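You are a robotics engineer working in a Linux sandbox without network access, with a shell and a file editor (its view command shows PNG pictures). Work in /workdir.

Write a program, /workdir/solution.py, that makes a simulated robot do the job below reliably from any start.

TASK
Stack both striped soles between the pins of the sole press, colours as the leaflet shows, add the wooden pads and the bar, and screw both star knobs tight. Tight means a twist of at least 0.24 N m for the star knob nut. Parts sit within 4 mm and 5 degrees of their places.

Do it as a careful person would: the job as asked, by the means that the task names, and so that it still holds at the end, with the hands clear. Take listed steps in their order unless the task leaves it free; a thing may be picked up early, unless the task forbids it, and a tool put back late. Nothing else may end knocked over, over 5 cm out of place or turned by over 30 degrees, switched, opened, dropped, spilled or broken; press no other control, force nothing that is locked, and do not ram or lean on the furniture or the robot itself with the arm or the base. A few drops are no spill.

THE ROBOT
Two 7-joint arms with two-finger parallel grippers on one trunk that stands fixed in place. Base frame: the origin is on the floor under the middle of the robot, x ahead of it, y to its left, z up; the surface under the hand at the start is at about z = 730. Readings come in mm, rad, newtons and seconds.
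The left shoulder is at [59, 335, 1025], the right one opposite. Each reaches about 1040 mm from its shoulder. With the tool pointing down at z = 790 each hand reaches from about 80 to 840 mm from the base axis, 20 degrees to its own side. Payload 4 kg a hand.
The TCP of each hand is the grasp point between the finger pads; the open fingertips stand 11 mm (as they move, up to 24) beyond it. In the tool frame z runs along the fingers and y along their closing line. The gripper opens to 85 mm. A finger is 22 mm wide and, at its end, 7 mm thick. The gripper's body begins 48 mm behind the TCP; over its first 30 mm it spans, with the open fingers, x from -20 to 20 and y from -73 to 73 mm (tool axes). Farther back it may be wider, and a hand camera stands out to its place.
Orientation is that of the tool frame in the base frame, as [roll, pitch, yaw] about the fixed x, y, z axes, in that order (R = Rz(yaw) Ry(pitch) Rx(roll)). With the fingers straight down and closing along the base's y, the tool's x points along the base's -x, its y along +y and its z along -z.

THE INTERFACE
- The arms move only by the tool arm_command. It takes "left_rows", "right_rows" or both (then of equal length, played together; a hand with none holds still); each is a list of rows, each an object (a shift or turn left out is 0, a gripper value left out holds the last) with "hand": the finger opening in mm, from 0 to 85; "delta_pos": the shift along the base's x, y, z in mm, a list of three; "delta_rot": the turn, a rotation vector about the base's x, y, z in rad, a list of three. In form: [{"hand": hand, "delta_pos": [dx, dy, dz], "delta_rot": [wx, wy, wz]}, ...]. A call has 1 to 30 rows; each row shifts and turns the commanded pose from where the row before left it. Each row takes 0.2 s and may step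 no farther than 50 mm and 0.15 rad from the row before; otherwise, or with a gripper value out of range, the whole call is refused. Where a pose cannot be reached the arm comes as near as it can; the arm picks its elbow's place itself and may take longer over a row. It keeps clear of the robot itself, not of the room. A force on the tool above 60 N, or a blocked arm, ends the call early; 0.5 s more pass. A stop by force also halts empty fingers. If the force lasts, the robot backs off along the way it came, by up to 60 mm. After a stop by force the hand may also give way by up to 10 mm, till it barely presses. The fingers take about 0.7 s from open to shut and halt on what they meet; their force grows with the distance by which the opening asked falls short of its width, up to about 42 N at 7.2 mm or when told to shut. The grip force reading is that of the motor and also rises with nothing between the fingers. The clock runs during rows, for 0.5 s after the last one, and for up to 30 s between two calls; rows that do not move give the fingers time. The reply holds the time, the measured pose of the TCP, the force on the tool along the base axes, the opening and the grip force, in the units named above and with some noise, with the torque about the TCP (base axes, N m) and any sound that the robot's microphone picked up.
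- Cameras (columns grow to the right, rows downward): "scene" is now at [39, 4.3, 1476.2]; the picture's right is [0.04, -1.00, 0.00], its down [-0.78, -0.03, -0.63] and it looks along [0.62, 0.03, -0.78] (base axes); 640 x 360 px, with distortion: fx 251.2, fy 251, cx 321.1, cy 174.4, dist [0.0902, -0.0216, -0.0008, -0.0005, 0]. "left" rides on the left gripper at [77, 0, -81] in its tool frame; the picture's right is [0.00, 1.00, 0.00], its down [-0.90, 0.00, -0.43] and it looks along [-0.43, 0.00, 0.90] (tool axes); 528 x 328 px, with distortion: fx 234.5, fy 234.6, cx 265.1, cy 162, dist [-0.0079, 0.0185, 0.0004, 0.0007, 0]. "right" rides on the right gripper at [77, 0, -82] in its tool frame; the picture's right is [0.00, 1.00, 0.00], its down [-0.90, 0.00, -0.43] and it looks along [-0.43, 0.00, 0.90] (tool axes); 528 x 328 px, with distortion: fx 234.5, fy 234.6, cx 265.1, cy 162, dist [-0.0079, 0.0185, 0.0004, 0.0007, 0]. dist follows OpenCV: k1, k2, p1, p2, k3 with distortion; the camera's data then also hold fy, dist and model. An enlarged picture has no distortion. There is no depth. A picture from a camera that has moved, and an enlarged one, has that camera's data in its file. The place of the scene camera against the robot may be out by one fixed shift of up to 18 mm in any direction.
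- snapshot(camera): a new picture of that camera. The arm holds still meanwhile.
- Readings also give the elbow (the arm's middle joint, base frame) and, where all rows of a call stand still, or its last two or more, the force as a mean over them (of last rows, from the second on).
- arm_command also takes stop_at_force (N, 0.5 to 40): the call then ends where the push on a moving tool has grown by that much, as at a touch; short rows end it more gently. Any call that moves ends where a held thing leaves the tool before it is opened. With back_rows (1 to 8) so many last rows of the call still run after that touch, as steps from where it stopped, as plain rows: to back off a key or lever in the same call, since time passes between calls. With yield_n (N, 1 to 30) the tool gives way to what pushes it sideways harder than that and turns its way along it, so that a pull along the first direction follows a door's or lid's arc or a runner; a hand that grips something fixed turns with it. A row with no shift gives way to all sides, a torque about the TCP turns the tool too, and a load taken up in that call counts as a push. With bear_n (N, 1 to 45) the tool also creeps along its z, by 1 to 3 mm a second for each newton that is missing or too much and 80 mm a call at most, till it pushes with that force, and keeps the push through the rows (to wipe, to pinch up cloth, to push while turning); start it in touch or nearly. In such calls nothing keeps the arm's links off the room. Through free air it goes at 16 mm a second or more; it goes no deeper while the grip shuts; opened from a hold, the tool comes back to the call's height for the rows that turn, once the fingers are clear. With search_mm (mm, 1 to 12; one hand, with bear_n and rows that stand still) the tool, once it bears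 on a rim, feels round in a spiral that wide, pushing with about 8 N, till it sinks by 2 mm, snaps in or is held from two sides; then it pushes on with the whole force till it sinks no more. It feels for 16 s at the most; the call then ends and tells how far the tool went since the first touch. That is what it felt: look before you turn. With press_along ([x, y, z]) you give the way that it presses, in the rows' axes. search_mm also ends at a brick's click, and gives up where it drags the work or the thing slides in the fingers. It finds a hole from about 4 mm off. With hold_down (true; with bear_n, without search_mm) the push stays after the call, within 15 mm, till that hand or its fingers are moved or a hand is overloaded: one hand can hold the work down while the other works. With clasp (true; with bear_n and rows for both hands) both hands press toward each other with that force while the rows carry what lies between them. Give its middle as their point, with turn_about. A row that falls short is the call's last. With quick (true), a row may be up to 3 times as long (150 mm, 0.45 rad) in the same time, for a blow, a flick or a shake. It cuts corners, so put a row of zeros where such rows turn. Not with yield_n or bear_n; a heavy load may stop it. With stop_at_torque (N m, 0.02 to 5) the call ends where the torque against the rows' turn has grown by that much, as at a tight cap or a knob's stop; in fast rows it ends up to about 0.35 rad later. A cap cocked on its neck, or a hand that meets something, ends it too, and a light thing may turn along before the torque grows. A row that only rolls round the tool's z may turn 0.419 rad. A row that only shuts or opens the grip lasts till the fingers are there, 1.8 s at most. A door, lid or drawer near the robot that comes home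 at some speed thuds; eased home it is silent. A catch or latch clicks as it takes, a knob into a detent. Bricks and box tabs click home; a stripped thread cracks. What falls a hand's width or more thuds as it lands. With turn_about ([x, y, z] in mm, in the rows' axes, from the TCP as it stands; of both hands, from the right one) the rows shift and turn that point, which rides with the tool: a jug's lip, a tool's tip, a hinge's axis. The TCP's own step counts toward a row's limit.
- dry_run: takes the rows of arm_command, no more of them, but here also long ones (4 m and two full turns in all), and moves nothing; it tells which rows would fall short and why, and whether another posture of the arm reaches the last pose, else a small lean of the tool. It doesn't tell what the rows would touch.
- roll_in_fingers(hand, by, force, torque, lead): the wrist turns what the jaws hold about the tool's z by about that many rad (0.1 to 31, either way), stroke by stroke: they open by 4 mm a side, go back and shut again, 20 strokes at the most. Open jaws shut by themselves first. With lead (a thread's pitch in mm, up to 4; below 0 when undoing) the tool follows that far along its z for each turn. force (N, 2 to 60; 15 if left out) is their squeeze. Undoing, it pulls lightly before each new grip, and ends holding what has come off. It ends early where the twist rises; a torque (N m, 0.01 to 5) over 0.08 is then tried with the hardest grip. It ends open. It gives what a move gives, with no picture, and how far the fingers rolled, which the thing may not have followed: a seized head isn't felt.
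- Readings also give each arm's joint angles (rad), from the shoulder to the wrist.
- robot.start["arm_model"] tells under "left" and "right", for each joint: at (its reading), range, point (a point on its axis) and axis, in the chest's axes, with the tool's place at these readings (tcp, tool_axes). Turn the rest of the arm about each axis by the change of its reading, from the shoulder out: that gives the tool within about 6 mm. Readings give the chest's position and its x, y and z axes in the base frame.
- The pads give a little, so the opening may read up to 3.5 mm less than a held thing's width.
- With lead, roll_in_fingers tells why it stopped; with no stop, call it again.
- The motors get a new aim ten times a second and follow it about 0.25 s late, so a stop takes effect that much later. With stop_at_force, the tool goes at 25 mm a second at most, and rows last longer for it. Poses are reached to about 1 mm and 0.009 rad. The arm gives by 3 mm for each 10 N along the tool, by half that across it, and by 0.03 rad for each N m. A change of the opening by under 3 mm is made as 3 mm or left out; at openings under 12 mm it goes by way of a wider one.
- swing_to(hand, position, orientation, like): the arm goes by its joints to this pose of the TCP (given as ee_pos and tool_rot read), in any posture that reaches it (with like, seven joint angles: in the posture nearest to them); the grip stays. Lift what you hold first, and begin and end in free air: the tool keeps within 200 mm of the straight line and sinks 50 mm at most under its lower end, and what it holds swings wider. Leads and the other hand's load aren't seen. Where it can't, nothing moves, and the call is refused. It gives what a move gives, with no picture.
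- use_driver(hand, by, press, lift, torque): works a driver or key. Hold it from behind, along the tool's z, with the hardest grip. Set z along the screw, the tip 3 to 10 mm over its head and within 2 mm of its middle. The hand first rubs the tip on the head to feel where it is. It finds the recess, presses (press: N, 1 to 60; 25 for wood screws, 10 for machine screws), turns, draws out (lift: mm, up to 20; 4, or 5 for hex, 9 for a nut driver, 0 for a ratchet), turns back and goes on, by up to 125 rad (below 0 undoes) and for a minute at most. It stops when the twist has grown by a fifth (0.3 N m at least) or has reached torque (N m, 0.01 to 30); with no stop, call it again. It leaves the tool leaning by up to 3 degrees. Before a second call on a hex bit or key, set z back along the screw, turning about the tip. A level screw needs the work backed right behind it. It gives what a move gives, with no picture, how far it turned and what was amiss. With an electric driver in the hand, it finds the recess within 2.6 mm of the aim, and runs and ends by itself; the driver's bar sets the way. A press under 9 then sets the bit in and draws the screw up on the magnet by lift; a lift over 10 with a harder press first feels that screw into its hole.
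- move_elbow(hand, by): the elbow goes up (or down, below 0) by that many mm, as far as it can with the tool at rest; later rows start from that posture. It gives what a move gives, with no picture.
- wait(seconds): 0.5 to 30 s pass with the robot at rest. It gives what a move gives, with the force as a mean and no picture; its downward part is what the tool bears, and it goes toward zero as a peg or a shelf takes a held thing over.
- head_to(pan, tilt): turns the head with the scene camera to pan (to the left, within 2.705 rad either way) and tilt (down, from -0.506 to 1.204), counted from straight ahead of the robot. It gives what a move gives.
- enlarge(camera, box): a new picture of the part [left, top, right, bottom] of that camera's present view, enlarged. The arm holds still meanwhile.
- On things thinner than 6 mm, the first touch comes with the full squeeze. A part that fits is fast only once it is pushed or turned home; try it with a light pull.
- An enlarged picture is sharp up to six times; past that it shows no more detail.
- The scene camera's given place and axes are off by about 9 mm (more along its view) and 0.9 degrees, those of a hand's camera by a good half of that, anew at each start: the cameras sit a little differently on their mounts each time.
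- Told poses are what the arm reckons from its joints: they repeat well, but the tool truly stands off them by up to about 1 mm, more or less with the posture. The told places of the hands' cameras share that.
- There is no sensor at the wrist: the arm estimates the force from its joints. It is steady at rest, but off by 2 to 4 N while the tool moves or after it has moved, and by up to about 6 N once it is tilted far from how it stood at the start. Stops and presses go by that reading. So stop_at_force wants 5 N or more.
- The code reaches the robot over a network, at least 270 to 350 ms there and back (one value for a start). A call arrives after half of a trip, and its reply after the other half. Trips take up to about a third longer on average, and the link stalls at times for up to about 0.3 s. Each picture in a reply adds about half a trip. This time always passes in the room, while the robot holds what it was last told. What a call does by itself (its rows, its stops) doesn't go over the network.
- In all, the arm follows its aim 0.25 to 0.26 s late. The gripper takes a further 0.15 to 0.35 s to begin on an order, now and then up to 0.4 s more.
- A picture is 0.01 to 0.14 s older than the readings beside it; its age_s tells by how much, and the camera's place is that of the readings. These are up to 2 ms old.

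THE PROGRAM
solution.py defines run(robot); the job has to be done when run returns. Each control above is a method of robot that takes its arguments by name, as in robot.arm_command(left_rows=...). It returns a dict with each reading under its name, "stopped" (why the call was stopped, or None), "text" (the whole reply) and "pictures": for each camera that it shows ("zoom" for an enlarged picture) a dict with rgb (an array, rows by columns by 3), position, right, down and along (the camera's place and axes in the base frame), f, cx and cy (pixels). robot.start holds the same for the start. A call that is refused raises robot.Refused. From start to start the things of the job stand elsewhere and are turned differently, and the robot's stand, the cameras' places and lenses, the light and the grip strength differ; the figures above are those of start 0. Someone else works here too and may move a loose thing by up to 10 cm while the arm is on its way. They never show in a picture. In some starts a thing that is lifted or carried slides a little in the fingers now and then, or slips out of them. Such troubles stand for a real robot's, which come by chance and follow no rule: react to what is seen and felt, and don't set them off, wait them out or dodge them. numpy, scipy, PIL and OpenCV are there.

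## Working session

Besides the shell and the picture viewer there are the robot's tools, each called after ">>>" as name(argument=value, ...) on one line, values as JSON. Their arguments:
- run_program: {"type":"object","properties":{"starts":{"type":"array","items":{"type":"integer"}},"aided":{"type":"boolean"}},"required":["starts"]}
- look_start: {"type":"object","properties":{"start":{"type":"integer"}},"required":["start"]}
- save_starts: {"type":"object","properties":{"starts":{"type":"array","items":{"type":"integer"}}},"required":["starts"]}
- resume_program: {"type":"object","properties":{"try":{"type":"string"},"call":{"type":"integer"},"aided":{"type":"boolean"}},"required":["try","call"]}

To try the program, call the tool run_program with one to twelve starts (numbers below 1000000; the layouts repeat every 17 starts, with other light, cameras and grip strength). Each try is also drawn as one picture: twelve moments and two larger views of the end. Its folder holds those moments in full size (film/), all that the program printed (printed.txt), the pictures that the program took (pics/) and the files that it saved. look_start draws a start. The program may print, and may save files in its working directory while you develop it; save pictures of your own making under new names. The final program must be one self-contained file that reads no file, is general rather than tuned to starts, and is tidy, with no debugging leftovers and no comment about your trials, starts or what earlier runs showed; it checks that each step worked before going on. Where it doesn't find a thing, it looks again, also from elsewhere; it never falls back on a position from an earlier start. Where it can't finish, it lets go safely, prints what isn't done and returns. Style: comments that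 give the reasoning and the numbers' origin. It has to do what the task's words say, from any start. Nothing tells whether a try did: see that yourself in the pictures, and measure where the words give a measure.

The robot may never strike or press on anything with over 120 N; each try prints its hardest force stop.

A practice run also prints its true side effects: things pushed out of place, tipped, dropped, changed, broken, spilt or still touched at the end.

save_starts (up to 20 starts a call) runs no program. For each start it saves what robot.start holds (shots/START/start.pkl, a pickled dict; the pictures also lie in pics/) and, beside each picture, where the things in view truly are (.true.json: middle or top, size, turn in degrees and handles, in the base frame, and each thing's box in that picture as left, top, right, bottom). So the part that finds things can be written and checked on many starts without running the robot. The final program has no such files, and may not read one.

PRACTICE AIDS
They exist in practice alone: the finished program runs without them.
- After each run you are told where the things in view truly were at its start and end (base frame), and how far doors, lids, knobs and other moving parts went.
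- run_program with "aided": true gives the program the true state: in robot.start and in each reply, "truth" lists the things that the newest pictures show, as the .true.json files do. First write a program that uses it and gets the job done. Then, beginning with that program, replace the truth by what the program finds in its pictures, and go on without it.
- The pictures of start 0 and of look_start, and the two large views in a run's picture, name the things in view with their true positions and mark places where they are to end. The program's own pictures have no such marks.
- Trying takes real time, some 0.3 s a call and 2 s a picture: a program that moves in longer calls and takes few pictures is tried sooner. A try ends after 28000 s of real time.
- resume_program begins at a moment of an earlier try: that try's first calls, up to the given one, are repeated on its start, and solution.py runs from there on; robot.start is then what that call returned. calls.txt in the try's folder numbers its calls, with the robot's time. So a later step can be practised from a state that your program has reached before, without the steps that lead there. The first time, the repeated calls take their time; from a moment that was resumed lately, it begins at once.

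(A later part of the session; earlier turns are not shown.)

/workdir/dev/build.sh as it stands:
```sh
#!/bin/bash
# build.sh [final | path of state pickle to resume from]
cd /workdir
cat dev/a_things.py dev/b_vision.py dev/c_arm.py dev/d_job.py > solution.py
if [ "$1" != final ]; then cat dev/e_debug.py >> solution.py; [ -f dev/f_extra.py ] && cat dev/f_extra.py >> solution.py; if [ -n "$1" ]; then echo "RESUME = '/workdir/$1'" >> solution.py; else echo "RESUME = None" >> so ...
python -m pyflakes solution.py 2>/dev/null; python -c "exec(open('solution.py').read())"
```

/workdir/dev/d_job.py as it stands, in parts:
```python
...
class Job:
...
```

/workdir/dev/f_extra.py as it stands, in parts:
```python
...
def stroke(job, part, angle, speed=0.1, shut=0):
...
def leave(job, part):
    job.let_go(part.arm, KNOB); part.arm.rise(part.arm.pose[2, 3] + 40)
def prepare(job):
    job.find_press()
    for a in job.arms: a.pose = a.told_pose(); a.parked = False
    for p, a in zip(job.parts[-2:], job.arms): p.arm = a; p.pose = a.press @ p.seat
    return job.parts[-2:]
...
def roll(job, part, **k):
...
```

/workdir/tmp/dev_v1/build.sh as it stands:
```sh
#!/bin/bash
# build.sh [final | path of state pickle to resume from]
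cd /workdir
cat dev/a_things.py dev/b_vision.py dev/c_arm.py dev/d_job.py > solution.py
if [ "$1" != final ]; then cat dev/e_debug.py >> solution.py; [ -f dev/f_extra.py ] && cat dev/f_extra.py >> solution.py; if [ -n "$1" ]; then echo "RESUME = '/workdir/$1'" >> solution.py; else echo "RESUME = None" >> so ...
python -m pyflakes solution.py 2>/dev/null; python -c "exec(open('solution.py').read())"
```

```bash
cd /workdir; cat dev/e_debug.py; echo ------; cat dev/f_lib.py; echo -----; cat dev/f_exp.py
```

```text
# ================= DEBUG =================
import pickle, time, traceback
np.set_printoptions(suppress=True, precision=1, linewidth=220)
DBG = dict(fits=[], n=0, truth=None, t=0, calls=0, overlay=0)
def pp(T): return 'None' if T is None else '%s %s' % (T[:3, 3], np.degrees(rotvec(T)).round(2).tolist())
class Spy:
    def __init__(s, robot): s._r = robot; s.start = robot.start; s.Refused = robot.Refused
    def __getattr__(s, name):
        f = getattr(s._r, name)
        def g(**kw):
            r = f(**kw); DBG['calls'] += 1
            if 't' in r: DBG['t'] = r['t']
            if r.get('truth') is not None and r.get('pictures'): DBG['truth'] = r['truth']
            if r.get('stopped'): print('   STOP call', DBG['calls'], name, r['stopped'])
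            if name == 'roll_in_fingers': print('   ROLL', kw, {k: v for k, v in r.items() if not k.startswith(('left', 'right', 'chest', 'text', 'truth', 'pictures', 'head', 'stops'))}, r[kw['hand'] + '_ee_pos'], r[kw['hand'] + '_joint angles'][6])
            extra = {k: v for k, v in r.items() if not k.startswith(('left', 'right', 'chest', 'text', 'truth', 'pictures', 'head', 'stops', 'stopped', 'fingers', 'strokes')) and k != 't' and 'times' not in k}
            if extra and 'taken' not in extra: print('   EXTRA call', DBG['calls'], extra)
            return r
        return g
_fit = fit
def fit(views, thing, guess, spread, reach=6.0, **k):
    f = _fit(views, thing, guess, spread, reach, **k); DBG['fits'].append((views, thing, f)); return f
def overlay(views, thing, pose, tag):
    for k, v in enumerate(views):
        im = cv2.resize(v.rgb.clip(0, 255).astype(np.uint8)[:, :, ::-1], None, fx=2, fy=2)
        im[cv2.resize(v.free, None, fx=2, fy=2) < .5] //= 2
        if pose is not None:
            for u in (v.project(apply(pose, thing.edges[:, :3])) * 2 + .5): cv2.circle(im, tuple(np.round(u * 16).astype(int).clip(-1e6, 1e6).astype(int).tolist()), 16, (0, 0, 255), -1, cv2.LINE_AA, 4)
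        cv2.imwrite('o%03d_%s%s.jpg' % (DBG['calls'], tag, 'abc'[k] if k else ''), im)
def true_near(thing, pose):
    key = {'bar': 'bar', 'knob': 'knob', 'pad': 'pad'}.get(thing.name.split()[-1]) or thing.name.split()[1]
    c = [t for t in DBG['truth'] or [] if key in t['name']]
    if not c or pose is None: return ''
    mid = apply(pose, [0, 0, -thing.height / 2]); t = min(c, key=lambda t: np.linalg.norm(mid - t['centre']))
    return 'err %s true yaw %s tilt %s' % (mid - t['centre'], t.get('yaw'), t.get('tilt'))
def wrap(cls, name, after):
    f = getattr(cls, name)
    def g(self, *a, **k):
        DBG['fits'] = []; t = time.process_time()
        try: r = f(self, *a, **k)
        except Setback: after(self, a, None, time.process_time() - t, True); raise
        after(self, a, r, time.process_time() - t, False); return r
    setattr(cls, name, g)
def after_look(tag):
    def a(self, args, r, cpu, failed):
        if not DBG['fits']: return
        arm, part = (self.load.arm, self.load.part) if tag == 'hand' else (args[0].arm, args[0]) if tag == 'knob' else args[:2]
        if tag == 'hand': views, thing, f = DBG['fits'][-1]; f = r[0]
        elif failed or tag == 'knob': views, thing, f = max(DBG['fits'], key=lambda x: x[2].support)
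        else: views, thing, f = next(x for x in DBG['fits'][::-1] if x[2].pose is part.pose)
        if tag == 'look' and not failed and DBG['fits'][-1][2] is f and len(DBG['fits']) > 2: print('      free', pp(DBG['fits'][-2][2].pose), '%.2f' % DBG['fits'][-2][2].support)
        print('  [%d t%.0f] %s %s%s sup %.2f n%d' % (DBG['calls'], DBG['t'], tag, thing.name, ' FAILED' * failed, f.support, len(DBG['fits'])), pp(f.pose), true_near(thing, f.pose),
              ('| hold %s gap %.1f f %.1f' % (pp(r[1] @ DOWN), arm.gap, arm.reading[arm.name + '_finger_force']) if tag == 'hand' and r is not None else ''), '| seat', difference(arm.press @ part.seat, f.pose)[:3])
        overlay(views, thing, f.pose, tag)
        if failed or f.support < 0.8:
            pickle.dump(dict(views=[(v.rgb.astype(np.float16), v.pose, v.f, v.centre, v.free > .5) for v in views], name=thing.name, fits=[x[2].pose for x in DBG['fits']], tool=arm.pose, gap=arm.gap), open('v%03d.pkl' % DBG['calls'], 'wb'))
    return a
wrap(Job, 'look_at', after_look('look')); wrap(Job, 'look_in_hand', after_look('hand')); wrap(Job, 'leave_knob', after_look('knob'))
def after_cal(self, a, r, cpu, failed):
    print('CAL', self.name, 'mount err', difference(self.told_mount, self.mount) * [1, 1, 1, 1e3, 1e3, 1e3], 'press', pp(self.press), 'cpu %.1f' % cpu, self.reading[self.name + '_joint angles'])
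    by = {}
    for v, th, f in DBG['fits']: by.setdefault(id(v[0]), []).append((v, f))
    for l in by.values():
        v, f = max(l, key=lambda x: x[1].support)
        print('    sup', [round(float(x[1].support), 2) for x in l], '' if failed else difference(self.press, v[0].pose @ inverse(self.told_mount) @ self.mount @ inverse(v[0].pose) @ f.pose) * [1, 1, 1, 1e3, 1e3, 1e3])
wrap(Arm, 'calibrate', after_cal)
def after_survey(self, a, r, cpu, failed):
    print('SURVEY cpu %.1f' % cpu)
    for p in a[0]:
        fs = sorted([round(float(f.support), 2) for v, th, f in DBG['fits'] if th is p.thing], reverse=True)
        print('   ', p.thing.name, pp(p.pose), fs[:6])
wrap(Job, 'survey', after_survey)
def after_overlook(self, a, r, cpu, failed):
    part = a[0]
    if not DBG['fits']: print('OVERLOOK', part.thing.name, a[1], 'nothing'); return
    views, thing, f = max(DBG['fits'], key=lambda x: x[2].support)
    print('OVERLOOK [%d]' % DBG['calls'], thing.name, a[1], 'sup %.2f n%d' % (f.support, len(DBG['fits'])), pp(f.pose), true_near(thing, f.pose), 'cpu %.1f' % cpu); overlay(views, thing, f.pose, 'over')
wrap(Job, 'overlook', after_overlook)
_try = Job.try_knob
def try_knob(self, part):
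    arm = part.arm; log = []; cmd = arm.command; DBG['fits'] = []
    def c(rows, **k): r = cmd(rows, **k); log.append(round(arm.twist, 2)); return r
    arm.command = c
    try: t = _try(self, part)
    finally: del arm.command
    print('   TWIST [%d] %s turned %.3f twist %.2f' % (DBG['calls'], part.name, *t), log[1:5], log[6:-1], ['%.2f' % x[2].support for x in DBG['fits']], true_near(KNOB, part.pose)); return t
Job.try_knob = try_knob
def after_grip(self, a, g, cpu, failed):
    if g: print('GRIP', a[0].thing.name, g.arm.name, 'hold', pp(g.hold @ DOWN), 'roll', np.degrees(rotvec(g.roll)), 'cpu %.1f' % cpu, g.arm.reading[g.arm.name + '_joint angles'])
wrap(Job, 'choose_grip', after_grip)
_rr = Job.reach_round
def reach_round(arm, goal, height):
    print('      reach', pp(goal @ DOWN), 'aside %.1f' % DBG['aside'][0], 'room %.1f' % DBG['aside'][1]); _rr(arm, goal, height)
Job.reach_round = staticmethod(reach_round)
_mr = most_room
def most_room(boxes, tool, points):
    r = _mr(boxes, tool, points); DBG['aside'] = difference(tool, r[1])[1], r[0]; return r
def save_state(job, name):
    pickle.dump(dict(arms=[{k: v for k, v in a.__dict__.items() if k not in ('robot', 'reading')} for a in job.arms], parts=[(p.pose, p.done, p.lost) for p in job.parts],
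                     job={k: v for k, v in job.__dict__.items() if k not in ('robot', 'arms', 'parts', 'load')}, pics=job.robot.start['pictures']), open(name, 'wb'))
_add = Job.add
def add(self, part):
    if part.done: return
    print('== %s at call %d t %.0f' % (part.name, DBG['calls'], DBG['t'])); save_state(self, 's%03d.pkl' % DBG['calls']); _add(self, part)
Job.add = add
_run = run
def run(robot):
    spy = Spy(robot)
    try:
        if RESUME:
            s = pickle.load(open(RESUME, 'rb')); spy.start = dict(robot.start, pictures=s['pics']); DBG['calls'] = int(RESUME[-7:-4])
            def resumed(job):
                job.__dict__.update(s['job'])
                for a, d in zip(job.arms, s['arms']): a.__dict__.update(d)
                for p, d in zip(job.parts, s['parts']): p.pose, p.done, p.lost = (d + (False,))[:3]
                Job.survey, survey = (lambda j, p: setattr(Job, 'survey', survey)), Job.survey
            Job.find_press = resumed
        _run(spy)
    except Exception: print(traceback.format_exc())

    if 'truth' in robot.start:
        spy.snapshot(camera='scene'); print('FINAL', [(t['name'].split()[0], t['centre'], t.get('yaw'), t.get('tilt')) for t in DBG['truth'] if any(k in t['name'] for k in ('layer', 'pad', 'bar', 'knob'))])
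    print('\n'.join(' ' * 199 for _ in range(9)))
    print('END calls', DBG['calls'], 't', DBG['t'], 'cpu', time.process_time())
------

def true_knob(job, part):
    job.robot.snapshot(camera=part.arm.name)
    t = min((t for t in DBG['truth'] if 'knob' in t['name']), key=lambda t: np.linalg.norm(np.array(t['centre']) - part.pose[:3, 3]))
    b = [(t['centre'][2], t['tilt']) for t in DBG['truth'] if 'bar' in t['name']]
    return t['yaw'], t['centre'][2], b
def stroke(job, part, angle, speed=0.1, shut=0):
    arm = part.arm
    if distance(arm.pose, job.knob_grip(part)) > 5: job.reach_knob(part)
    if not hasattr(part, 'yaw'): part.yaw = true_knob(job, part)[0]; part.total = 0
    arm.move(job.knob_grip(part, heading=angle / 2), opening=opening_for(KNOB))
    arm.grip(shut); g0 = arm.gap; f = arm.reading[arm.name + '_finger_force']; t0 = arm.twist
    n = int(np.ceil(abs(angle) / speed))
    arm.command([{"delta_rot": [0.0, 0.0, -angle / n]}] * n); t1, g1, fz = arm.twist, arm.gap, arm.reading[arm.name + '_force']
    arm.command([{}] * 3); t2 = arm.twist
    arm.grip(opening_for(KNOB)); t3 = arm.twist
    yaw, z, bar = true_knob(job, part)
    d = (part.yaw - yaw + 180) % 360 - 180; part.yaw = yaw; part.total += d
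    print('S [%d] %-5s asked %4.0f turned %4.0f total %5.0f (%.2f) z %s bar %s | T start %.2f end %.2f still %.2f open %.2f => %.2f %.2f | gap %.1f %.1f f %.1f F %s' % (
        DBG['calls'], part.name[:5], np.degrees(angle), d, part.total, part.total / 360, z, bar, t0, t1, t2, t3, t1 - t3, t2 - t3, g0, g1, f, fz))
    return np.radians(d)
def leave(job, part):
    job.let_go(part.arm, KNOB); part.arm.rise(part.arm.pose[2, 3] + 40)
def prepare(job):
    job.find_press()
    for a in job.arms: a.pose = a.told_pose(); a.parked = False
    for p, a in zip(job.parts[-2:], job.arms): p.arm = a; p.pose = a.press @ p.seat
    return job.parts[-2:]
def until_stall(job, part, angle, most):
    n = 0
    for k in range(most):
        n = n + 1 if stroke(job, part, angle) < 0.25 * angle else 0
        if n == 2: break
    leave(job, part)

def roll(job, part, **k):
    arm = part.arm
    if distance(arm.pose, job.knob_grip(part)) > 5: job.reach_knob(part)
    if not hasattr(part, 'yaw'): part.yaw = true_knob(job, part)[0]; part.total = 0
    arm.reading = job.robot.roll_in_fingers(hand=arm.name, **k); arm.pose = arm.told_pose(); r = arm.reading['fingers rolled']
    yaw, z, bar = true_knob(job, part)
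    d = (part.yaw - yaw - np.degrees(r) + 180) % 360 - 180 + np.degrees(r); part.yaw = yaw; part.total += d
    print('S [%d] %-5s roll %s rolled %.0f turned %.0f total %.0f (%.2f) z %s bar %s | %s' % (DBG['calls'], part.name[:5], k, np.degrees(r), d, part.total, part.total / 360, z, bar, arm.reading['text'][:160].replace('\n', ' ')))
-----

def do(self):
    left, right = prepare(self)
    R = right.arm; point = apply(R.press, [0, -131, 55])
    def post():
        R.move(R.viewpoint(point, 175, -1.57, 0.55), opening=85); R.parked = True
    def shot(tag):
        v = R.look([point + d for d in corners_of((-20, -10, -10), (20, 10, 15))])
        pickle.dump((v.rgb.astype(np.float16), v.pose, v.f, v.centre, R.press), open('side_%03d_%s.pkl' % (DBG['calls'], tag), 'wb'))
    stroke(self, right, -2.4, 0.3); stroke(self, right, -2.4, 0.3); leave(self, right); post(); shot('start')
    for a in [2.2, 1.2, 0.5, 0.3] + [0.12] * 12 + [0.5, 0.5]:
        stroke(self, left, a, min(a / 3, 0.3)); shot('L%d' % left.total)
    leave(self, left); R.parked = False
    for a in (-0.2, -2.4, -2.4): stroke(self, right, a, min(abs(a) / 3, 0.3))
    leave(self, right); post(); shot('undone')
    for a in (0.1, 0.1, -0.1, -0.2, -0.6, -0.6): stroke(self, left, a, abs(a) / 3); shot('L%d' % left.total)
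    leave(self, left)
Job.do = do
```

```bash
cd /workdir; for n in 025 026 027 028; do echo "### $n"; grep -E "^S " runs/${n}_start16/printed.txt | sed -e 's/ | gap.*F /| F /' | cut -c1-190; done; ls runs/028_start16 | head -50
```

```text
### 025
S [356] left  asked   34 turned   34 total    34 (0.09) z 811.0 bar [(792.0, 0)] | T start 0.02 end -0.04 still -0.08 open -0.05 => 0.01 -0.03| F [2.2, 0.2, 0.7]
S [362] left  asked   34 turned   35 total    69 (0.19) z 811.0 bar [(792.0, 0)] | T start 0.00 end 0.00 still 0.01 open -0.03 => 0.03 0.04| F [0.9, -0.9, 1.6]
S [368] left  asked   34 turned   34 total   103 (0.29) z 811.0 bar [(792.0, 0)] | T start -0.10 end -0.01 still -0.02 open -0.07 => 0.06 0.05| F [-1.2, 1.2, 1.9]
S [374] left  asked   34 turned   34 total   137 (0.38) z 811.0 bar [(792.0, 0)] | T start 0.03 end 0.00 still -0.02 open 0.02 => -0.02 -0.04| F [0.8, 0.7, 1.0]
S [380] left  asked   34 turned   35 total   172 (0.48) z 810.0 bar [(792.0, 0)] | T start -0.11 end 0.00 still -0.04 open 0.01 => -0.01 -0.05| F [-1.1, 3.2, 1.7]
S [386] left  asked   34 turned   34 total   206 (0.57) z 810.0 bar [(792.0, 0)] | T start -0.05 end 0.10 still 0.05 open 0.07 => 0.03 -0.02| F [-1.5, -0.3, 0.3]
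S [392] left  asked   34 turned   35 total   241 (0.67) z 810.0 bar [(792.0, 0)] | T start -0.08 end -0.01 still -0.03 open 0.01 => -0.02 -0.04| F [0.5, 2.2, 1.6]
S [398] left  asked   34 turned   34 total   275 (0.76) z 810.0 bar [(792.0, 0)] | T start -0.08 end -0.03 still -0.06 open -0.03 => 0.00 -0.03| F [0.7, -0.1, 0.2]
S [404] left  asked   34 turned    8 total   283 (0.79) z 810.0 bar [(793.0, 0)] | T start 0.06 end 0.15 still -0.06 open -0.19 => 0.34 0.13| F [1.9, 0.0, 0.6]
S [417] right asked   34 turned    1 total     1 (0.00) z 810.0 bar [(793.0, 0)] | T start 0.16 end 0.78 still 0.63 open 0.10 => 0.68 0.53| F [1.3, -0.2, 0.4]
S [423] right asked   34 turned    0 total     1 (0.00) z 810.0 bar [(793.0, 0)] | T start 0.22 end 0.82 still 0.20 open 0.25 => 0.57 -0.05| F [-0.1, -1.8, 0.2]
S [435] left  asked   34 turned    0 total   283 (0.79) z 810.0 bar [(793.0, 0)] | T start -0.26 end 0.25 still -0.16 open 0.01 => 0.24 -0.17| F [0.3, 2.7, 1.2]
S [441] left  asked   34 turned    0 total   283 (0.79) z 810.0 bar [(793.0, 0)] | T start -0.05 end 0.13 still 0.14 open -0.11 => 0.24 0.25| F [1.1, -0.4, -0.2]
S [453] right asked   34 turned    1 total     2 (0.01) z 810.0 bar [(793.0, 0)] | T start 0.36 end 1.02 still 0.96 open 0.32 => 0.70 0.64| F [1.7, -0.8, 0.0]
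S [459] right asked   34 turned    0 total     2 (0.01) z 810.0 bar [(793.0, 0)] | T start 0.01 end 0.85 still 0.48 open 0.20 => 0.65 0.28| F [1.2, -0.2, 0.3]
S [471] left  asked   -9 turned    0 total   283 (0.79) z 810.0 bar [(793.0, 0)] | T start 0.28 end -0.47 still -0.45 open -0.12 => -0.35 -0.33| F [0.4, 2.2, 0.8]
S [477] left  asked   -9 turned    0 total   283 (0.79) z 810.0 bar [(793.0, 0)] | T start 0.13 end -0.23 still 0.22 open 0.06 => -0.29 0.16| F [1.2, -0.9, 0.2]
S [483] left  asked   -9 turned    0 total   283 (0.79) z 810.0 bar [(793.0, 0)] | T start 0.38 end -0.33 still 0.15 open 0.03 => -0.36 0.12| F [1.6, 1.4, 0.8]
S [489] left  asked  -86 turned   -1 total   282 (0.78) z 810.0 bar [(793.0, 0)] | T start -0.06 end -0.41 still -0.08 open 0.02 => -0.43 -0.10| F [3.3, -0.2, 0.9]
S [501] right asked   -9 turned    0 total     2 (0.01) z 810.0 bar [(793.0, 0)] | T start 0.56 end -0.29 still 0.07 open 0.19 => -0.48 -0.12| F [0.2, -0.1, -0.1]
S [507] right asked   -9 turned    0 total     2 (0.01) z 810.0 bar [(793.0, 0)] | T start 0.11 end -0.20 still -0.27 open 0.14 => -0.34 -0.41| F [0.5, -0.8, 0.1]
S [513] right asked   -9 turned   -1 total     1 (0.00) z 810.0 bar [(793.0, 0)] | T start 0.16 end -0.27 still 0.35 open 0.24 => -0.51 0.11| F [-0.4, 0.2, -0.2]
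S [519] right asked  -86 turned   -1 total     0 (0.00) z 810.0 bar [(793.0, 0)] | T start 0.19 end 0.05 still -0.01 open 0.26 => -0.21 -0.27| F [-0.1, 0.2, -0.5]
### 026
S [356] right asked -138 turned -137 total  -137 (-0.38) z 811.0 bar [(792.0, 0)] | T start 0.18 end 0.04 still 0.00 open 0.00 => 0.04 0.00| F [-0.3, -0.8, -1.0]
S [362] right asked -138 turned -138 total  -275 (-0.76) z 811.0 bar [(792.0, 0)] | T start 0.26 end 0.01 still 0.00 open 0.11 => -0.10 -0.11| F [-1.2, 0.8, 1.8]
S [375] left  asked  126 turned  126 total   126 (0.35) z 811.0 bar [(792.0, 0)] | T start 0.00 end -0.09 still -0.09 open -0.04 => -0.05 -0.05| F [3.0, 0.9, 0.0]
S [381] left  asked  126 turned  126 total   252 (0.70) z 810.0 bar [(792.0, 0)] | T start -0.04 end 0.03 still 0.02 open -0.06 => 0.09 0.08| F [2.2, 0.6, 1.5]
S [387] left  asked   29 turned   29 total   281 (0.78) z 810.0 bar [(792.0, 0)] | T start 0.11 end -0.03 still -0.02 open -0.03 => 0.00 0.01| F [0.6, 0.1, 1.5]
S [393] left  asked   29 turned   14 total   295 (0.82) z 810.0 bar [(793.0, 0)] | T start -0.01 end 0.52 still 0.23 open 0.08 => 0.44 0.15| F [-0.7, -1.7, -0.1]
S [399] left  asked   29 turned    4 total   299 (0.83) z 810.0 bar [(793.0, 0)] | T start -0.10 end 0.51 still -0.08 open -0.02 => 0.53 -0.06| F [1.8, -1.1, 0.2]
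S [405] left  asked   29 turned    7 total   306 (0.85) z 810.0 bar [(793.0, 0)] | T start -0.07 end 0.37 still 0.04 open -0.11 => 0.48 0.15| F [-0.6, 1.6, -0.1]
S [417] right asked   34 turned   32 total  -243 (-0.68) z 811.0 bar [(793.0, 0)] | T start 0.26 end 0.35 still 0.33 open 0.23 => 0.12 0.10| F [-2.9, 0.8, 0.1]
S [423] right asked   34 turned   34 total  -209 (-0.58) z 811.0 bar [(793.0, 0)] | T start 0.25 end 0.31 still 0.18 open 0.11 => 0.20 0.07| F [0.3, -0.7, -0.6]
S [429] right asked   34 turned   34 total  -175 (-0.49) z 811.0 bar [(793.0, 0)] | T start 0.39 end 0.36 still 0.19 open 0.14 => 0.22 0.05| F [-0.6, 0.0, 0.2]
S [435] right asked   34 turned   33 total  -142 (-0.39) z 811.0 bar [(793.0, 0)] | T start 0.15 end 0.47 still 0.52 open 0.26 => 0.21 0.26| F [0.2, -1.1, 1.5]
S [441] right asked   34 turned   29 total  -113 (-0.31) z 811.0 bar [(793.0, 0)] | T start -0.19 end 0.67 still 0.57 open 0.17 => 0.50 0.40| F [0.9, -0.8, -0.1]
S [447] right asked   34 turned   29 total   -84 (-0.23) z 810.0 bar [(793.0, 0)] | T start 0.01 end 0.88 still 0.55 open 0.20 => 0.68 0.35| F [0.3, -0.9, 0.4]
S [453] right asked   34 turned   28 total   -56 (-0.16) z 810.0 bar [(793.0, 0)] | T start 0.38 end 0.91 still 0.74 open 0.29 => 0.62 0.45| F [0.1, -0.8, 0.4]
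S [459] right asked   34 turned    3 total   -53 (-0.15) z 810.0 bar [(793.0, 0)] | T start 0.26 end 0.64 still 0.43 open 0.15 => 0.49 0.28| F [-0.4, -0.7, 0.1]
S [465] right asked   34 turned    1 total   -52 (-0.14) z 810.0 bar [(793.0, 0)] | T start -0.04 end 0.57 still 0.36 open 0.07 => 0.50 0.29| F [-0.2, -2.7, 0.4]
S [477] left  asked   34 turned   -1 total   305 (0.85) z 810.0 bar [(793.0, 0)] | T start 0.08 end 0.63 still 0.58 open -0.12 => 0.75 0.70| F [1.1, 2.6, 0.9]
S [483] left  asked   34 turned    0 total   305 (0.85) z 810.0 bar [(793.0, 0)] | T start 0.01 end 0.75 still 0.19 open 0.11 => 0.64 0.08| F [1.9, -2.9, 0.8]
S [494] left  asked  -34 turned    0 total   305 (0.85) z 810.0 bar [(793.0, 0)] | T start 0.33 end -0.25 still -0.11 open -0.10 => -0.15 -0.01| F [0.6, -1.9, 0.0]
S [506] right asked  -34 turned  -31 total   -83 (-0.23) z 810.0 bar [(793.0, 0)] | T start 0.02 end -0.39 still 0.09 open 0.17 => -0.56 -0.08| F [-0.8, 2.2, 0.8]
### 027
S [356] left  asked  126 turned  126 total   126 (0.35) z 811.0 bar [(792.0, 0)] | T start -0.06 end -0.07 still -0.11 open -0.08 => 0.01 -0.03| F [-0.1, 0.0, 0.1]
S [362] left  asked  126 turned  126 total   252 (0.70) z 810.0 bar [(792.0, 0)] | T start -0.05 end -0.02 still -0.01 open -0.02 => 0.00 0.01| F [-0.3, -1.5, -0.8]
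S [368] left  asked    9 turned    9 total   261 (0.72) z 810.0 bar [(792.0, 0)] | T start -0.02 end 0.09 still 0.08 open 0.07 => 0.02 0.01| F [-0.2, 0.3, 1.1]
S [374] left  asked    9 turned    8 total   269 (0.75) z 810.0 bar [(792.0, 0)] | T start -0.05 end 0.06 still 0.05 open 0.11 => -0.05 -0.06| F [-0.5, 2.5, 1.4]
S [380] left  asked    9 turned    9 total   278 (0.77) z 810.0 bar [(792.0, 0)] | T start 0.00 end -0.09 still -0.11 open -0.10 => 0.01 -0.01| F [0.3, 0.1, -0.6]
S [386] left  asked    9 turned    5 total   283 (0.79) z 810.0 bar [(793.0, 0)] | T start -0.12 end 0.37 still 0.32 open -0.06 => 0.43 0.38| F [-0.5, 0.1, 3.7]
S [392] left  asked    9 turned    0 total   283 (0.79) z 810.0 bar [(793.0, 0)] | T start 0.09 end 0.48 still 0.47 open 0.10 => 0.38 0.37| F [-0.2, -1.6, 1.3]
S [398] left  asked    9 turned    0 total   283 (0.79) z 810.0 bar [(793.0, 0)] | T start 0.34 end 0.51 still 0.33 open 0.09 => 0.42 0.24| F [2.7, -1.1, -0.4]
S [404] left  asked    9 turned    0 total   283 (0.79) z 810.0 bar [(793.0, 0)] | T start -0.02 end 0.41 still 0.12 open -0.07 => 0.48 0.19| F [-0.8, -0.7, -0.6]
S [410] left  asked    9 turned    0 total   283 (0.79) z 810.0 bar [(793.0, 0)] | T start -0.16 end 0.55 still 0.19 open 0.09 => 0.46 0.10| F [0.0, 2.9, -0.1]
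S [416] left  asked   34 turned    0 total   283 (0.79) z 810.0 bar [(793.0, 0)] | T start 0.06 end 0.28 still 0.10 open -0.01 => 0.29 0.11| F [-0.4, 0.4, 0.7]
S [429] right asked   -6 turned    0 total     0 (0.00) z 810.0 bar [(793.0, 0)] | T start -0.20 end -0.35 still 0.28 open 0.22 => -0.57 0.06| F [-1.9, 0.2, 1.4]
S [435] right asked  -11 turned   -1 total    -1 (-0.00) z 810.0 bar [(793.0, 0)] | T start 0.40 end -0.25 still 0.38 open 0.26 => -0.51 0.12| F [-0.9, 0.6, 0.0]
S [441] right asked  -34 turned    0 total    -1 (-0.00) z 810.0 bar [(793.0, 0)] | T start 0.68 end 0.07 still 0.66 open 0.25 => -0.18 0.41| F [-0.1, 0.8, 0.2]
S [447] right asked -138 turned   -1 total    -2 (-0.01) z 810.0 bar [(793.0, 0)] | T start 0.03 end -0.26 still 0.31 open 0.17 => -0.43 0.14| F [0.0, -0.3, -0.5]
S [453] right asked -138 turned   -1 total    -3 (-0.01) z 810.0 bar [(793.0, 0)] | T start 0.24 end -0.24 still 0.01 open 0.23 => -0.47 -0.22| F [-0.7, -0.5, 1.8]
S [465] left  asked    6 turned    0 total   283 (0.79) z 810.0 bar [(793.0, 0)] | T start 0.12 end 0.39 still 0.17 open -0.06 => 0.45 0.23| F [1.8, -2.4, 0.4]
S [471] left  asked    6 turned    0 total   283 (0.79) z 810.0 bar [(793.0, 0)] | T start -0.17 end 0.23 still 0.18 open -0.08 => 0.31 0.26| F [0.5, -0.9, 1.3]
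S [477] left  asked   -6 turned    0 total   283 (0.79) z 810.0 bar [(793.0, 0)] | T start 0.11 end -0.27 still -0.27 open -0.09 => -0.18 -0.18| F [4.1, 3.9, -0.3]
S [483] left  asked  -11 turned    0 total   283 (0.79) z 810.0 bar [(793.0, 0)] | T start -0.51 end -0.11 still 0.07 open 0.08 => -0.19 -0.01| F [0.9, -0.2, -0.8]
S [489] left  asked  -34 turned   -1 total   282 (0.78) z 810.0 bar [(793.0, 0)] | T start -0.27 end -0.66 still -0.30 open 0.00 => -0.66 -0.30| F [2.6, 0.9, -0.1]
### 028
S [356] right asked -138 turned -137 total  -137 (-0.38) z 811.0 bar [(792.0, 0)] | T start 0.19 end 0.16 still 0.18 open 0.17 => -0.01 0.01| F [0.4, 2.1, -1.0]
S [362] right asked -138 turned -138 total  -275 (-0.76) z 811.0 bar [(792.0, 0)] | T start 0.15 end 0.13 still 0.12 open 0.18 => -0.05 -0.06| F [-0.7, -0.1, 2.1]
S [376] left  asked  126 turned  126 total   126 (0.35) z 811.0 bar [(792.0, 0)] | T start 0.05 end -0.01 still 0.00 open 0.01 => -0.02 -0.01| F [4.4, -0.6, 0.3]
S [383] left  asked   69 turned   69 total   195 (0.54) z 810.0 bar [(792.0, 0)] | T start -0.06 end -0.07 still -0.05 open -0.07 => 0.00 0.02| F [-0.5, 2.9, -1.7]
S [390] left  asked   29 turned   29 total   224 (0.62) z 810.0 bar [(792.0, 0)] | T start 0.11 end -0.01 still -0.07 open -0.04 => 0.03 -0.03| F [-0.1, 0.9, 1.8]
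S [397] left  asked   17 turned   17 total   241 (0.67) z 810.0 bar [(792.0, 0)] | T start 0.01 end -0.03 still -0.06 open 0.02 => -0.05 -0.08| F [0.8, 0.7, 0.6]
S [404] left  asked    7 turned    7 total   248 (0.69) z 810.0 bar [(792.0, 0)] | T start -0.02 end 0.00 still -0.01 open 0.02 => -0.02 -0.03| F [-0.4, -0.8, 3.4]
S [411] left  asked    7 turned    6 total   254 (0.71) z 810.0 bar [(792.0, 0)] | T start 0.00 end -0.07 still -0.08 open -0.09 => 0.02 0.01| F [0.0, 0.5, 0.3]
S [418] left  asked    7 turned    7 total   261 (0.72) z 810.0 bar [(792.0, 0)] | T start -0.02 end 0.06 still 0.07 open -0.06 => 0.12 0.13| F [4.0, 0.7, 0.3]
S [425] left  asked    7 turned    7 total   268 (0.74) z 810.0 bar [(792.0, 0)] | T start -0.08 end -0.05 still -0.05 open -0.05 => 0.00 0.00| F [3.8, 0.4, 1.4]
S [432] left  asked    7 turned    7 total   275 (0.76) z 810.0 bar [(792.0, 0)] | T start -0.09 end -0.04 still -0.05 open -0.04 => 0.00 -0.01| F [-0.2, -0.6, 0.1]
S [439] left  asked    7 turned    7 total   282 (0.78) z 810.0 bar [(792.0, 0)] | T start 0.01 end -0.06 still -0.07 open -0.06 => 0.00 -0.01| F [-1.1, -0.2, -0.5]
S [446] left  asked    7 turned    7 total   289 (0.80) z 810.0 bar [(793.0, 0)] | T start -0.21 end 0.17 still 0.02 open 0.03 => 0.14 -0.01| F [-0.6, 3.6, 0.1]
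S [453] left  asked    7 turned    8 total   297 (0.82) z 810.0 bar [(793.0, 0)] | T start -0.06 end 0.14 still -0.09 open -0.07 => 0.21 -0.02| F [0.0, -0.5, -0.3]
S [460] left  asked    7 turned    1 total   298 (0.83) z 810.0 bar [(793.0, 0)] | T start -0.01 end 0.45 still -0.31 open -0.12 => 0.57 -0.19| F [1.3, -1.5, -0.2]
S [467] left  asked    7 turned    1 total   299 (0.83) z 810.0 bar [(793.0, 0)] | T start -0.12 end 0.27 still -0.07 open -0.11 => 0.38 0.04| F [0.9, -0.5, 0.8]
S [474] left  asked    7 turned    1 total   300 (0.83) z 810.0 bar [(793.0, 0)] | T start -0.21 end 0.18 still 0.01 open 0.01 => 0.17 0.00| F [1.0, 3.0, 0.1]
S [481] left  asked    7 turned    0 total   300 (0.83) z 810.0 bar [(793.0, 0)] | T start -0.16 end 0.07 still -0.16 open -0.05 => 0.12 -0.11| F [1.7, 2.0, 0.6]
S [488] left  asked   29 turned    6 total   306 (0.85) z 810.0 bar [(793.0, 0)] | T start 0.01 end 0.43 still -0.04 open -0.11 => 0.54 0.07| F [1.6, 0.5, 0.9]
S [495] left  asked   29 turned   25 total   331 (0.92) z 810.0 bar [(793.0, 0)] | T start -0.10 end 0.50 still -0.01 open 0.04 => 0.46 -0.05| F [-0.9, -2.0, 2.6]
S [508] right asked  -11 turned  -22 total  -297 (-0.82) z 811.0 bar [(793.0, 0)] | T start 0.16 end 0.09 still 0.12 open 0.17 => -0.08 -0.05| F [-0.6, -0.1, 3.6]
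S [514] right asked -138 turned -138 total  -435 (-1.21) z 812.0 bar [(793.0, 0)] | T start 0.11 end 0.00 still 0.03 open 0.09 => -0.09 -0.06| F [1.8, 2.5, 1.1]
S [520] right asked -138 turned -138 total  -573 (-1.59) z 812.0 bar [(793.0, 1)] | T start 0.24 end 0.13 still 0.17 open 0.12 => 0.01 0.05| F [1.8, 1.5, 1.9]
S [533] left  asked    6 turned   -2 total   329 (0.91) z 810.0 bar [(793.0, 1)] | T start -0.16 end 0.28 still -0.01 open -0.09 => 0.37 0.08| F [1.2, -1.2, -0.3]
S [540] left  asked    6 turned    0 total   329 (0.91) z 810.0 bar [(793.0, 1)] | T start -0.26 end 0.12 still -0.18 open -0.18 => 0.30 0.00| F [-0.1, -0.3, -0.2]
S [547] left  asked   -6 turned   -5 total   324 (0.90) z 810.0 bar [(793.0, 1)] | T start -0.23 end -0.32 still -0.11 open 0.01 => -0.33 -0.12| F [3.4, -1.7, 1.5]
S [554] left  asked  -11 turned   -6 total   318 (0.88) z 810.0 bar [(793.0, 1)] | T start 0.01 end -0.15 still -0.04 open 0.02 => -0.17 -0.06| F [0.4, 0.8, -1.0]
S [561] left  asked  -34 turned  -34 total   284 (0.79) z 810.0 bar [(793.0, 0)] | T start -0.04 end -0.17 still -0.16 open -0.18 => 0.01 0.02| F [0.3, 0.9, 0.5]
S [568] left  asked  -34 turned  -35 total   249 (0.69) z 810.0 bar [(793.0, 0)] | T start 0.02 end -0.07 still -0.02 open -0.05 => -0.02 0.03| F [1.7, 0.2, -0.3]
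calls.txt
film
film.png
pics
printed.txt
side_367_start.pkl
side_377_L126.pkl
side_384_L195.pkl
side_391_L224.pkl
side_398_L241.pkl
side_405_L248.pkl
side_412_L254.pkl
side_419_L261.pkl
side_426_L268.pkl
side_433_L275.pkl
side_440_L282.pkl
side_447_L289.pkl
side_454_L297.pkl
side_461_L298.pkl
side_468_L299.pkl
side_475_L300.pkl
side_482_L300.pkl
side_489_L306.pkl
side_496_L331.pkl
side_525_undone.pkl
side_534_L329.pkl
side_541_L329.pkl
side_548_L324.pkl
side_555_L318.pkl
side_562_L284.pkl
side_569_L249.pkl
solution.py
```

```bash
cd /workdir; cat > dev/f_exp.py <<'EOF'

def do(self):
    left, right = prepare(self)
    stroke(self, right, -2.4, 0.3); stroke(self, right, -2.4, 0.3); leave(self, right)
    roll(self, left, by=8, force=6, torque=0.05, lead=1.25)
    roll(self, left, by=2, force=6, torque=0.05, lead=1.25)
    stroke(self, left, -0.9, 0.15); leave(self, left)
    roll(self, right, by=8, force=6, torque=0.05, lead=1.25)
    roll(self, right, by=2, force=6, torque=0.05, lead=1.25)
    leave(self, right)
    for a in (0.6, 0.6, 0.6): stroke(self, left, a)
    leave(self, left)
    for a in (0.6, 0.6, 0.6, -0.3): stroke(self, right, a)
    leave(self, right)
    for a in (0.6, -0.3): stroke(self, left, a)
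    leave(self, left)
Job.do = do
EOF
cat dev/f_lib.py dev/f_exp.py > dev/f_extra.py; dev/build.sh runs/024_start16/s346.pkl
```

```text
(no output)
```

>>> resume_program(try="024_start16", call=369, aided=true)

```text
start 16: the program ran to its end; ended at 1362 s after 120 calls; force stops 0; side effects: none; picture: runs/029_start16/film.png
truly, at the start (base frame, mm): black sole layer middle [720.0, 269.0, 745.0], turned 88.0 degrees; orange sole layer middle [543.0, 364.0, 745.0], turned 88.0 degrees; white sole layer middle [716.0, 181.0, 745.0], turned 88.0 degrees; blue sole layer middle [537.0, 188.0, 745.0], turned 88.0 degrees; yellow sole layer middle [723.0, 357.0, 745.0], turned 88.0 degrees; pressure pad middle [540.0, 276.0, 749.0], turned 88.0 degrees; black sole layer middle [559.0, -366.0, 745.0], turned -79.0 degrees; orange sole layer middle [752.0, -418.0, 745.0], turned -79.0 degrees; white sole layer middle [542.0, -280.0, 745.0], turned -79.0 degrees; blue sole layer middle [735.0, -332.0, 745.0], turned -79.0 degrees; yellow sole layer middle [575.0, -453.0, 745.0], turned -79.0 degrees; pressure pad middle [718.0, -246.0, 749.0], turned -79.0 degrees; press bar middle [825.0, -29.0, 737.0], turned -96.0 degrees; star knob nut middle [491.0, -98.0, 740.0], turned -129.0 degrees; star knob nut middle [523.0, 38.0, 740.0], turned -9.0 degrees; slatted rest middle [630.0, 273.0, 736.0], turned -92.0 degrees
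truly, at the end (base frame, mm): black sole layer middle [650.0, 27.0, 745.0], turned 91.0 degrees; orange sole layer middle [650.0, 28.0, 751.0], turned 91.0 degrees; white sole layer middle [649.0, 28.0, 757.0], turned 91.0 degrees; blue sole layer middle [650.0, 28.0, 763.0], turned 91.0 degrees; yellow sole layer middle [650.0, 28.0, 769.0], turned 91.0 degrees; pressure pad middle [650.0, 28.0, 779.0], turned 90.0 degrees; black sole layer middle [649.0, -67.0, 745.0], turned -90.0 degrees; orange sole layer middle [650.0, -67.0, 751.0], turned -91.0 degrees; white sole layer middle [650.0, -67.0, 757.0], turned -91.0 degrees; blue sole layer middle [650.0, -68.0, 763.0], turned -91.0 degrees; yellow sole layer middle [650.0, -68.0, 768.0], turned -91.0 degrees; pressure pad middle [650.0, -68.0, 778.0], turned -90.0 degrees; press bar middle [650.0, -20.0, 793.0], turned -90.0 degrees; star knob nut middle [650.0, 96.0, 810.0], turned 160.0 degrees; star knob nut middle [650.0, -136.0, 810.0], turned 99.0 degrees; header card middle [645.0, -608.0, 805.0], turned 0.0 degrees
ack', [650.0, 27.0, 745.0], 91.0, 180), ('orange', [650.0, 28.0, 751.0], 91.0, 180), ('white', [649.0, 28.0, 757.0], 91.0, 180), ('blue', [650.0, 28.0, 763.0], 91.0, 180), ('yellow', [650.0, 28.0, 769.0], 91.0, 180), ('pressure', [650.0, 28.0, 779.0], 90.0, 180), ('black', [649.0, -67.0, 745.0], -90.0, 0), ('orange', [650.0, -67.0, 751.0], -91.0, 0), ('white', [650.0, -67.0, 757.0], -91.0, 0), ('blue', [650.0, -68.0, 763.0], -91.0, 0), ('yellow', [650.0, -68.0, 768.0], -91.0, 0), ('pressure', [650.0, -68.0, 778.0], -90.0, 0), ('press', [650.0, -20.0, 793.0], -90.0, 0), ('star', [650.0, 96.0, 810.0], 160.0, 0), ('star', [650.0, -136.0, 810.0], 99.0, 0)]
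                                                                                                                                                                                                       
                                                                                                                                                                                                       
                                                                                                                                                                                                       
                                                                                                                                                                                                       
                                                                                                                                                                                                       
                                                                                                                                                                                                       
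                                                                                                                                                                                                       
                                                                                                                                                                                                       
                                                                                                                                                                                                       
END calls 466 t 1361.0 cpu 0.936695493
```

```bash
cd /workdir; grep -E "^S |ROLL" runs/029_start16/printed.txt | sed -e 's/ | gap.*F /| F /' | cut -c1-330
```

```text
S [356] right asked -138 turned -137 total  -137 (-0.38) z 811.0 bar [(792.0, 0)] | T start 0.19 end 0.16 still 0.18 open 0.17 => -0.01 0.01| F [0.4, 2.1, -1.0]
S [362] right asked -138 turned -138 total  -275 (-0.76) z 811.0 bar [(792.0, 0)] | T start 0.15 end 0.13 still 0.12 open 0.18 => -0.05 -0.06| F [-0.7, -0.1, 2.1]
   ROLL {'hand': 'left', 'by': 8, 'force': 6, 'torque': 0.05, 'lead': 1.25} {'stopped': 'the twist at the wrist rose to the torque asked for', 't': 1123.8, 'fingers rolled': 3.735, 'strokes': 4} [650.3, 95.9, 832.4] 0.52
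S [371] left  roll {'by': 8, 'force': 6, 'torque': 0.05, 'lead': 1.25} rolled 214 turned 214 total 214 (0.59) z 810.0 bar [(792.0, 0)] | t: 1123.8 left_ee_pos: [650.3, 95.9, 832.4] left_tool_rot: [3.131, -0.002, -0.972] left_force: [0.7, -1.2, 2.0] left_mean force: [0.76, -1.21, 1.91] left_ft_tor
   ROLL {'hand': 'left', 'by': 2, 'force': 6, 'torque': 0.05, 'lead': 1.25} {'stopped': 'the twist at the wrist rose to the torque asked for', 't': 1140.2, 'fingers rolled': 1.134, 'strokes': 3} [650.1, 96.2, 832.2] 1.66
S [373] left  roll {'by': 2, 'force': 6, 'torque': 0.05, 'lead': 1.25} rolled 65 turned 68 total 282 (0.78) z 810.0 bar [(793.0, 0)] | t: 1140.2 left_ee_pos: [650.1, 96.2, 832.2] left_tool_rot: [3.138, -0.01, -2.245] left_force: [-0.3, -1.5, 1.1] left_mean force: [-0.32, -1.5, 1.06] left_ft_tor
S [379] left  asked  -52 turned  -51 total   231 (0.64) z 810.0 bar [(793.0, 0)] | T start 0.04 end -0.01 still 0.05 open 0.00 => -0.01 0.05| F [-0.2, -0.1, -0.6]
   ROLL {'hand': 'right', 'by': 8, 'force': 6, 'torque': 0.05, 'lead': 1.25} {'stopped': 'the twist at the wrist rose to the torque asked for', 't': 1206.2, 'fingers rolled': 3.368, 'strokes': 5} [649.2, -136.0, 833.0] -0.738
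S [387] right roll {'by': 8, 'force': 6, 'torque': 0.05, 'lead': 1.25} rolled 193 turned 210 total -65 (-0.18) z 810.0 bar [(793.0, 0)] | t: 1206.2 left_ee_pos: [380.4, 499.6, 988.8] left_tool_rot: [3.142, 0.005, 0.396] left_force: [1.2, -1.9, 0.3] left_mean force: [1.14, -1.87, 0.33] left_ft_torq
   ROLL {'hand': 'right', 'by': 2, 'force': 6, 'torque': 0.05, 'lead': 1.25} {'stopped': 'the twist at the wrist rose to the torque asked for', 't': 1218.9, 'fingers rolled': 0.017, 'strokes': 2} [649.1, -135.9, 832.9] -0.745
S [389] right roll {'by': 2, 'force': 6, 'torque': 0.05, 'lead': 1.25} rolled 1 turned 1 total -64 (-0.18) z 810.0 bar [(793.0, 0)] | t: 1218.9 left_ee_pos: [380.4, 499.6, 988.8] left_tool_rot: [3.142, 0.005, 0.396] left_force: [1.1, -2.0, 0.3] left_mean force: [1.18, -1.95, 0.39] left_ft_torq
S [401] left  asked   34 turned   15 total   246 (0.68) z 810.0 bar [(793.0, 0)] | T start 0.24 end 0.83 still 0.15 open 0.01 => 0.82 0.14| F [2.1, 1.4, -0.7]
S [407] left  asked   34 turned    1 total   247 (0.69) z 810.0 bar [(793.0, 0)] | T start 0.18 end 0.48 still 0.19 open -0.06 => 0.54 0.25| F [0.0, -0.5, 2.1]
S [413] left  asked   34 turned    1 total   248 (0.69) z 810.0 bar [(793.0, 0)] | T start -0.07 end 0.67 still 0.63 open -0.03 => 0.70 0.66| F [-0.3, -0.3, 0.1]
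S [425] right asked   34 turned   33 total   -31 (-0.09) z 810.0 bar [(793.0, 0)] | T start 0.02 end 0.62 still 0.18 open 0.12 => 0.50 0.06| F [-2.5, 0.2, 0.7]
S [431] right asked   34 turned   31 total     0 (0.00) z 810.0 bar [(793.0, 0)] | T start 0.22 end 0.77 still 0.66 open 0.14 => 0.63 0.52| F [2.7, -3.2, -0.8]
S [437] right asked   34 turned   16 total    16 (0.04) z 810.0 bar [(793.0, 0)] | T start 0.20 end 0.42 still -0.01 open 0.14 => 0.28 -0.15| F [0.2, -1.8, -0.3]
S [443] right asked  -17 turned    0 total    16 (0.04) z 810.0 bar [(793.0, 0)] | T start 0.33 end -0.36 still -0.18 open 0.25 => -0.61 -0.43| F [-0.5, -0.4, -0.6]
S [455] left  asked   34 turned    0 total   248 (0.69) z 810.0 bar [(793.0, 0)] | T start -0.26 end 0.74 still 0.17 open -0.05 => 0.79 0.22| F [0.9, 3.0, -0.6]
S [461] left  asked  -17 turned    0 total   248 (0.69) z 810.0 bar [(793.0, 0)] | T start -0.23 end -0.41 still -0.37 open -0.08 => -0.33 -0.29| F [1.1, 0.2, -1.2]
```

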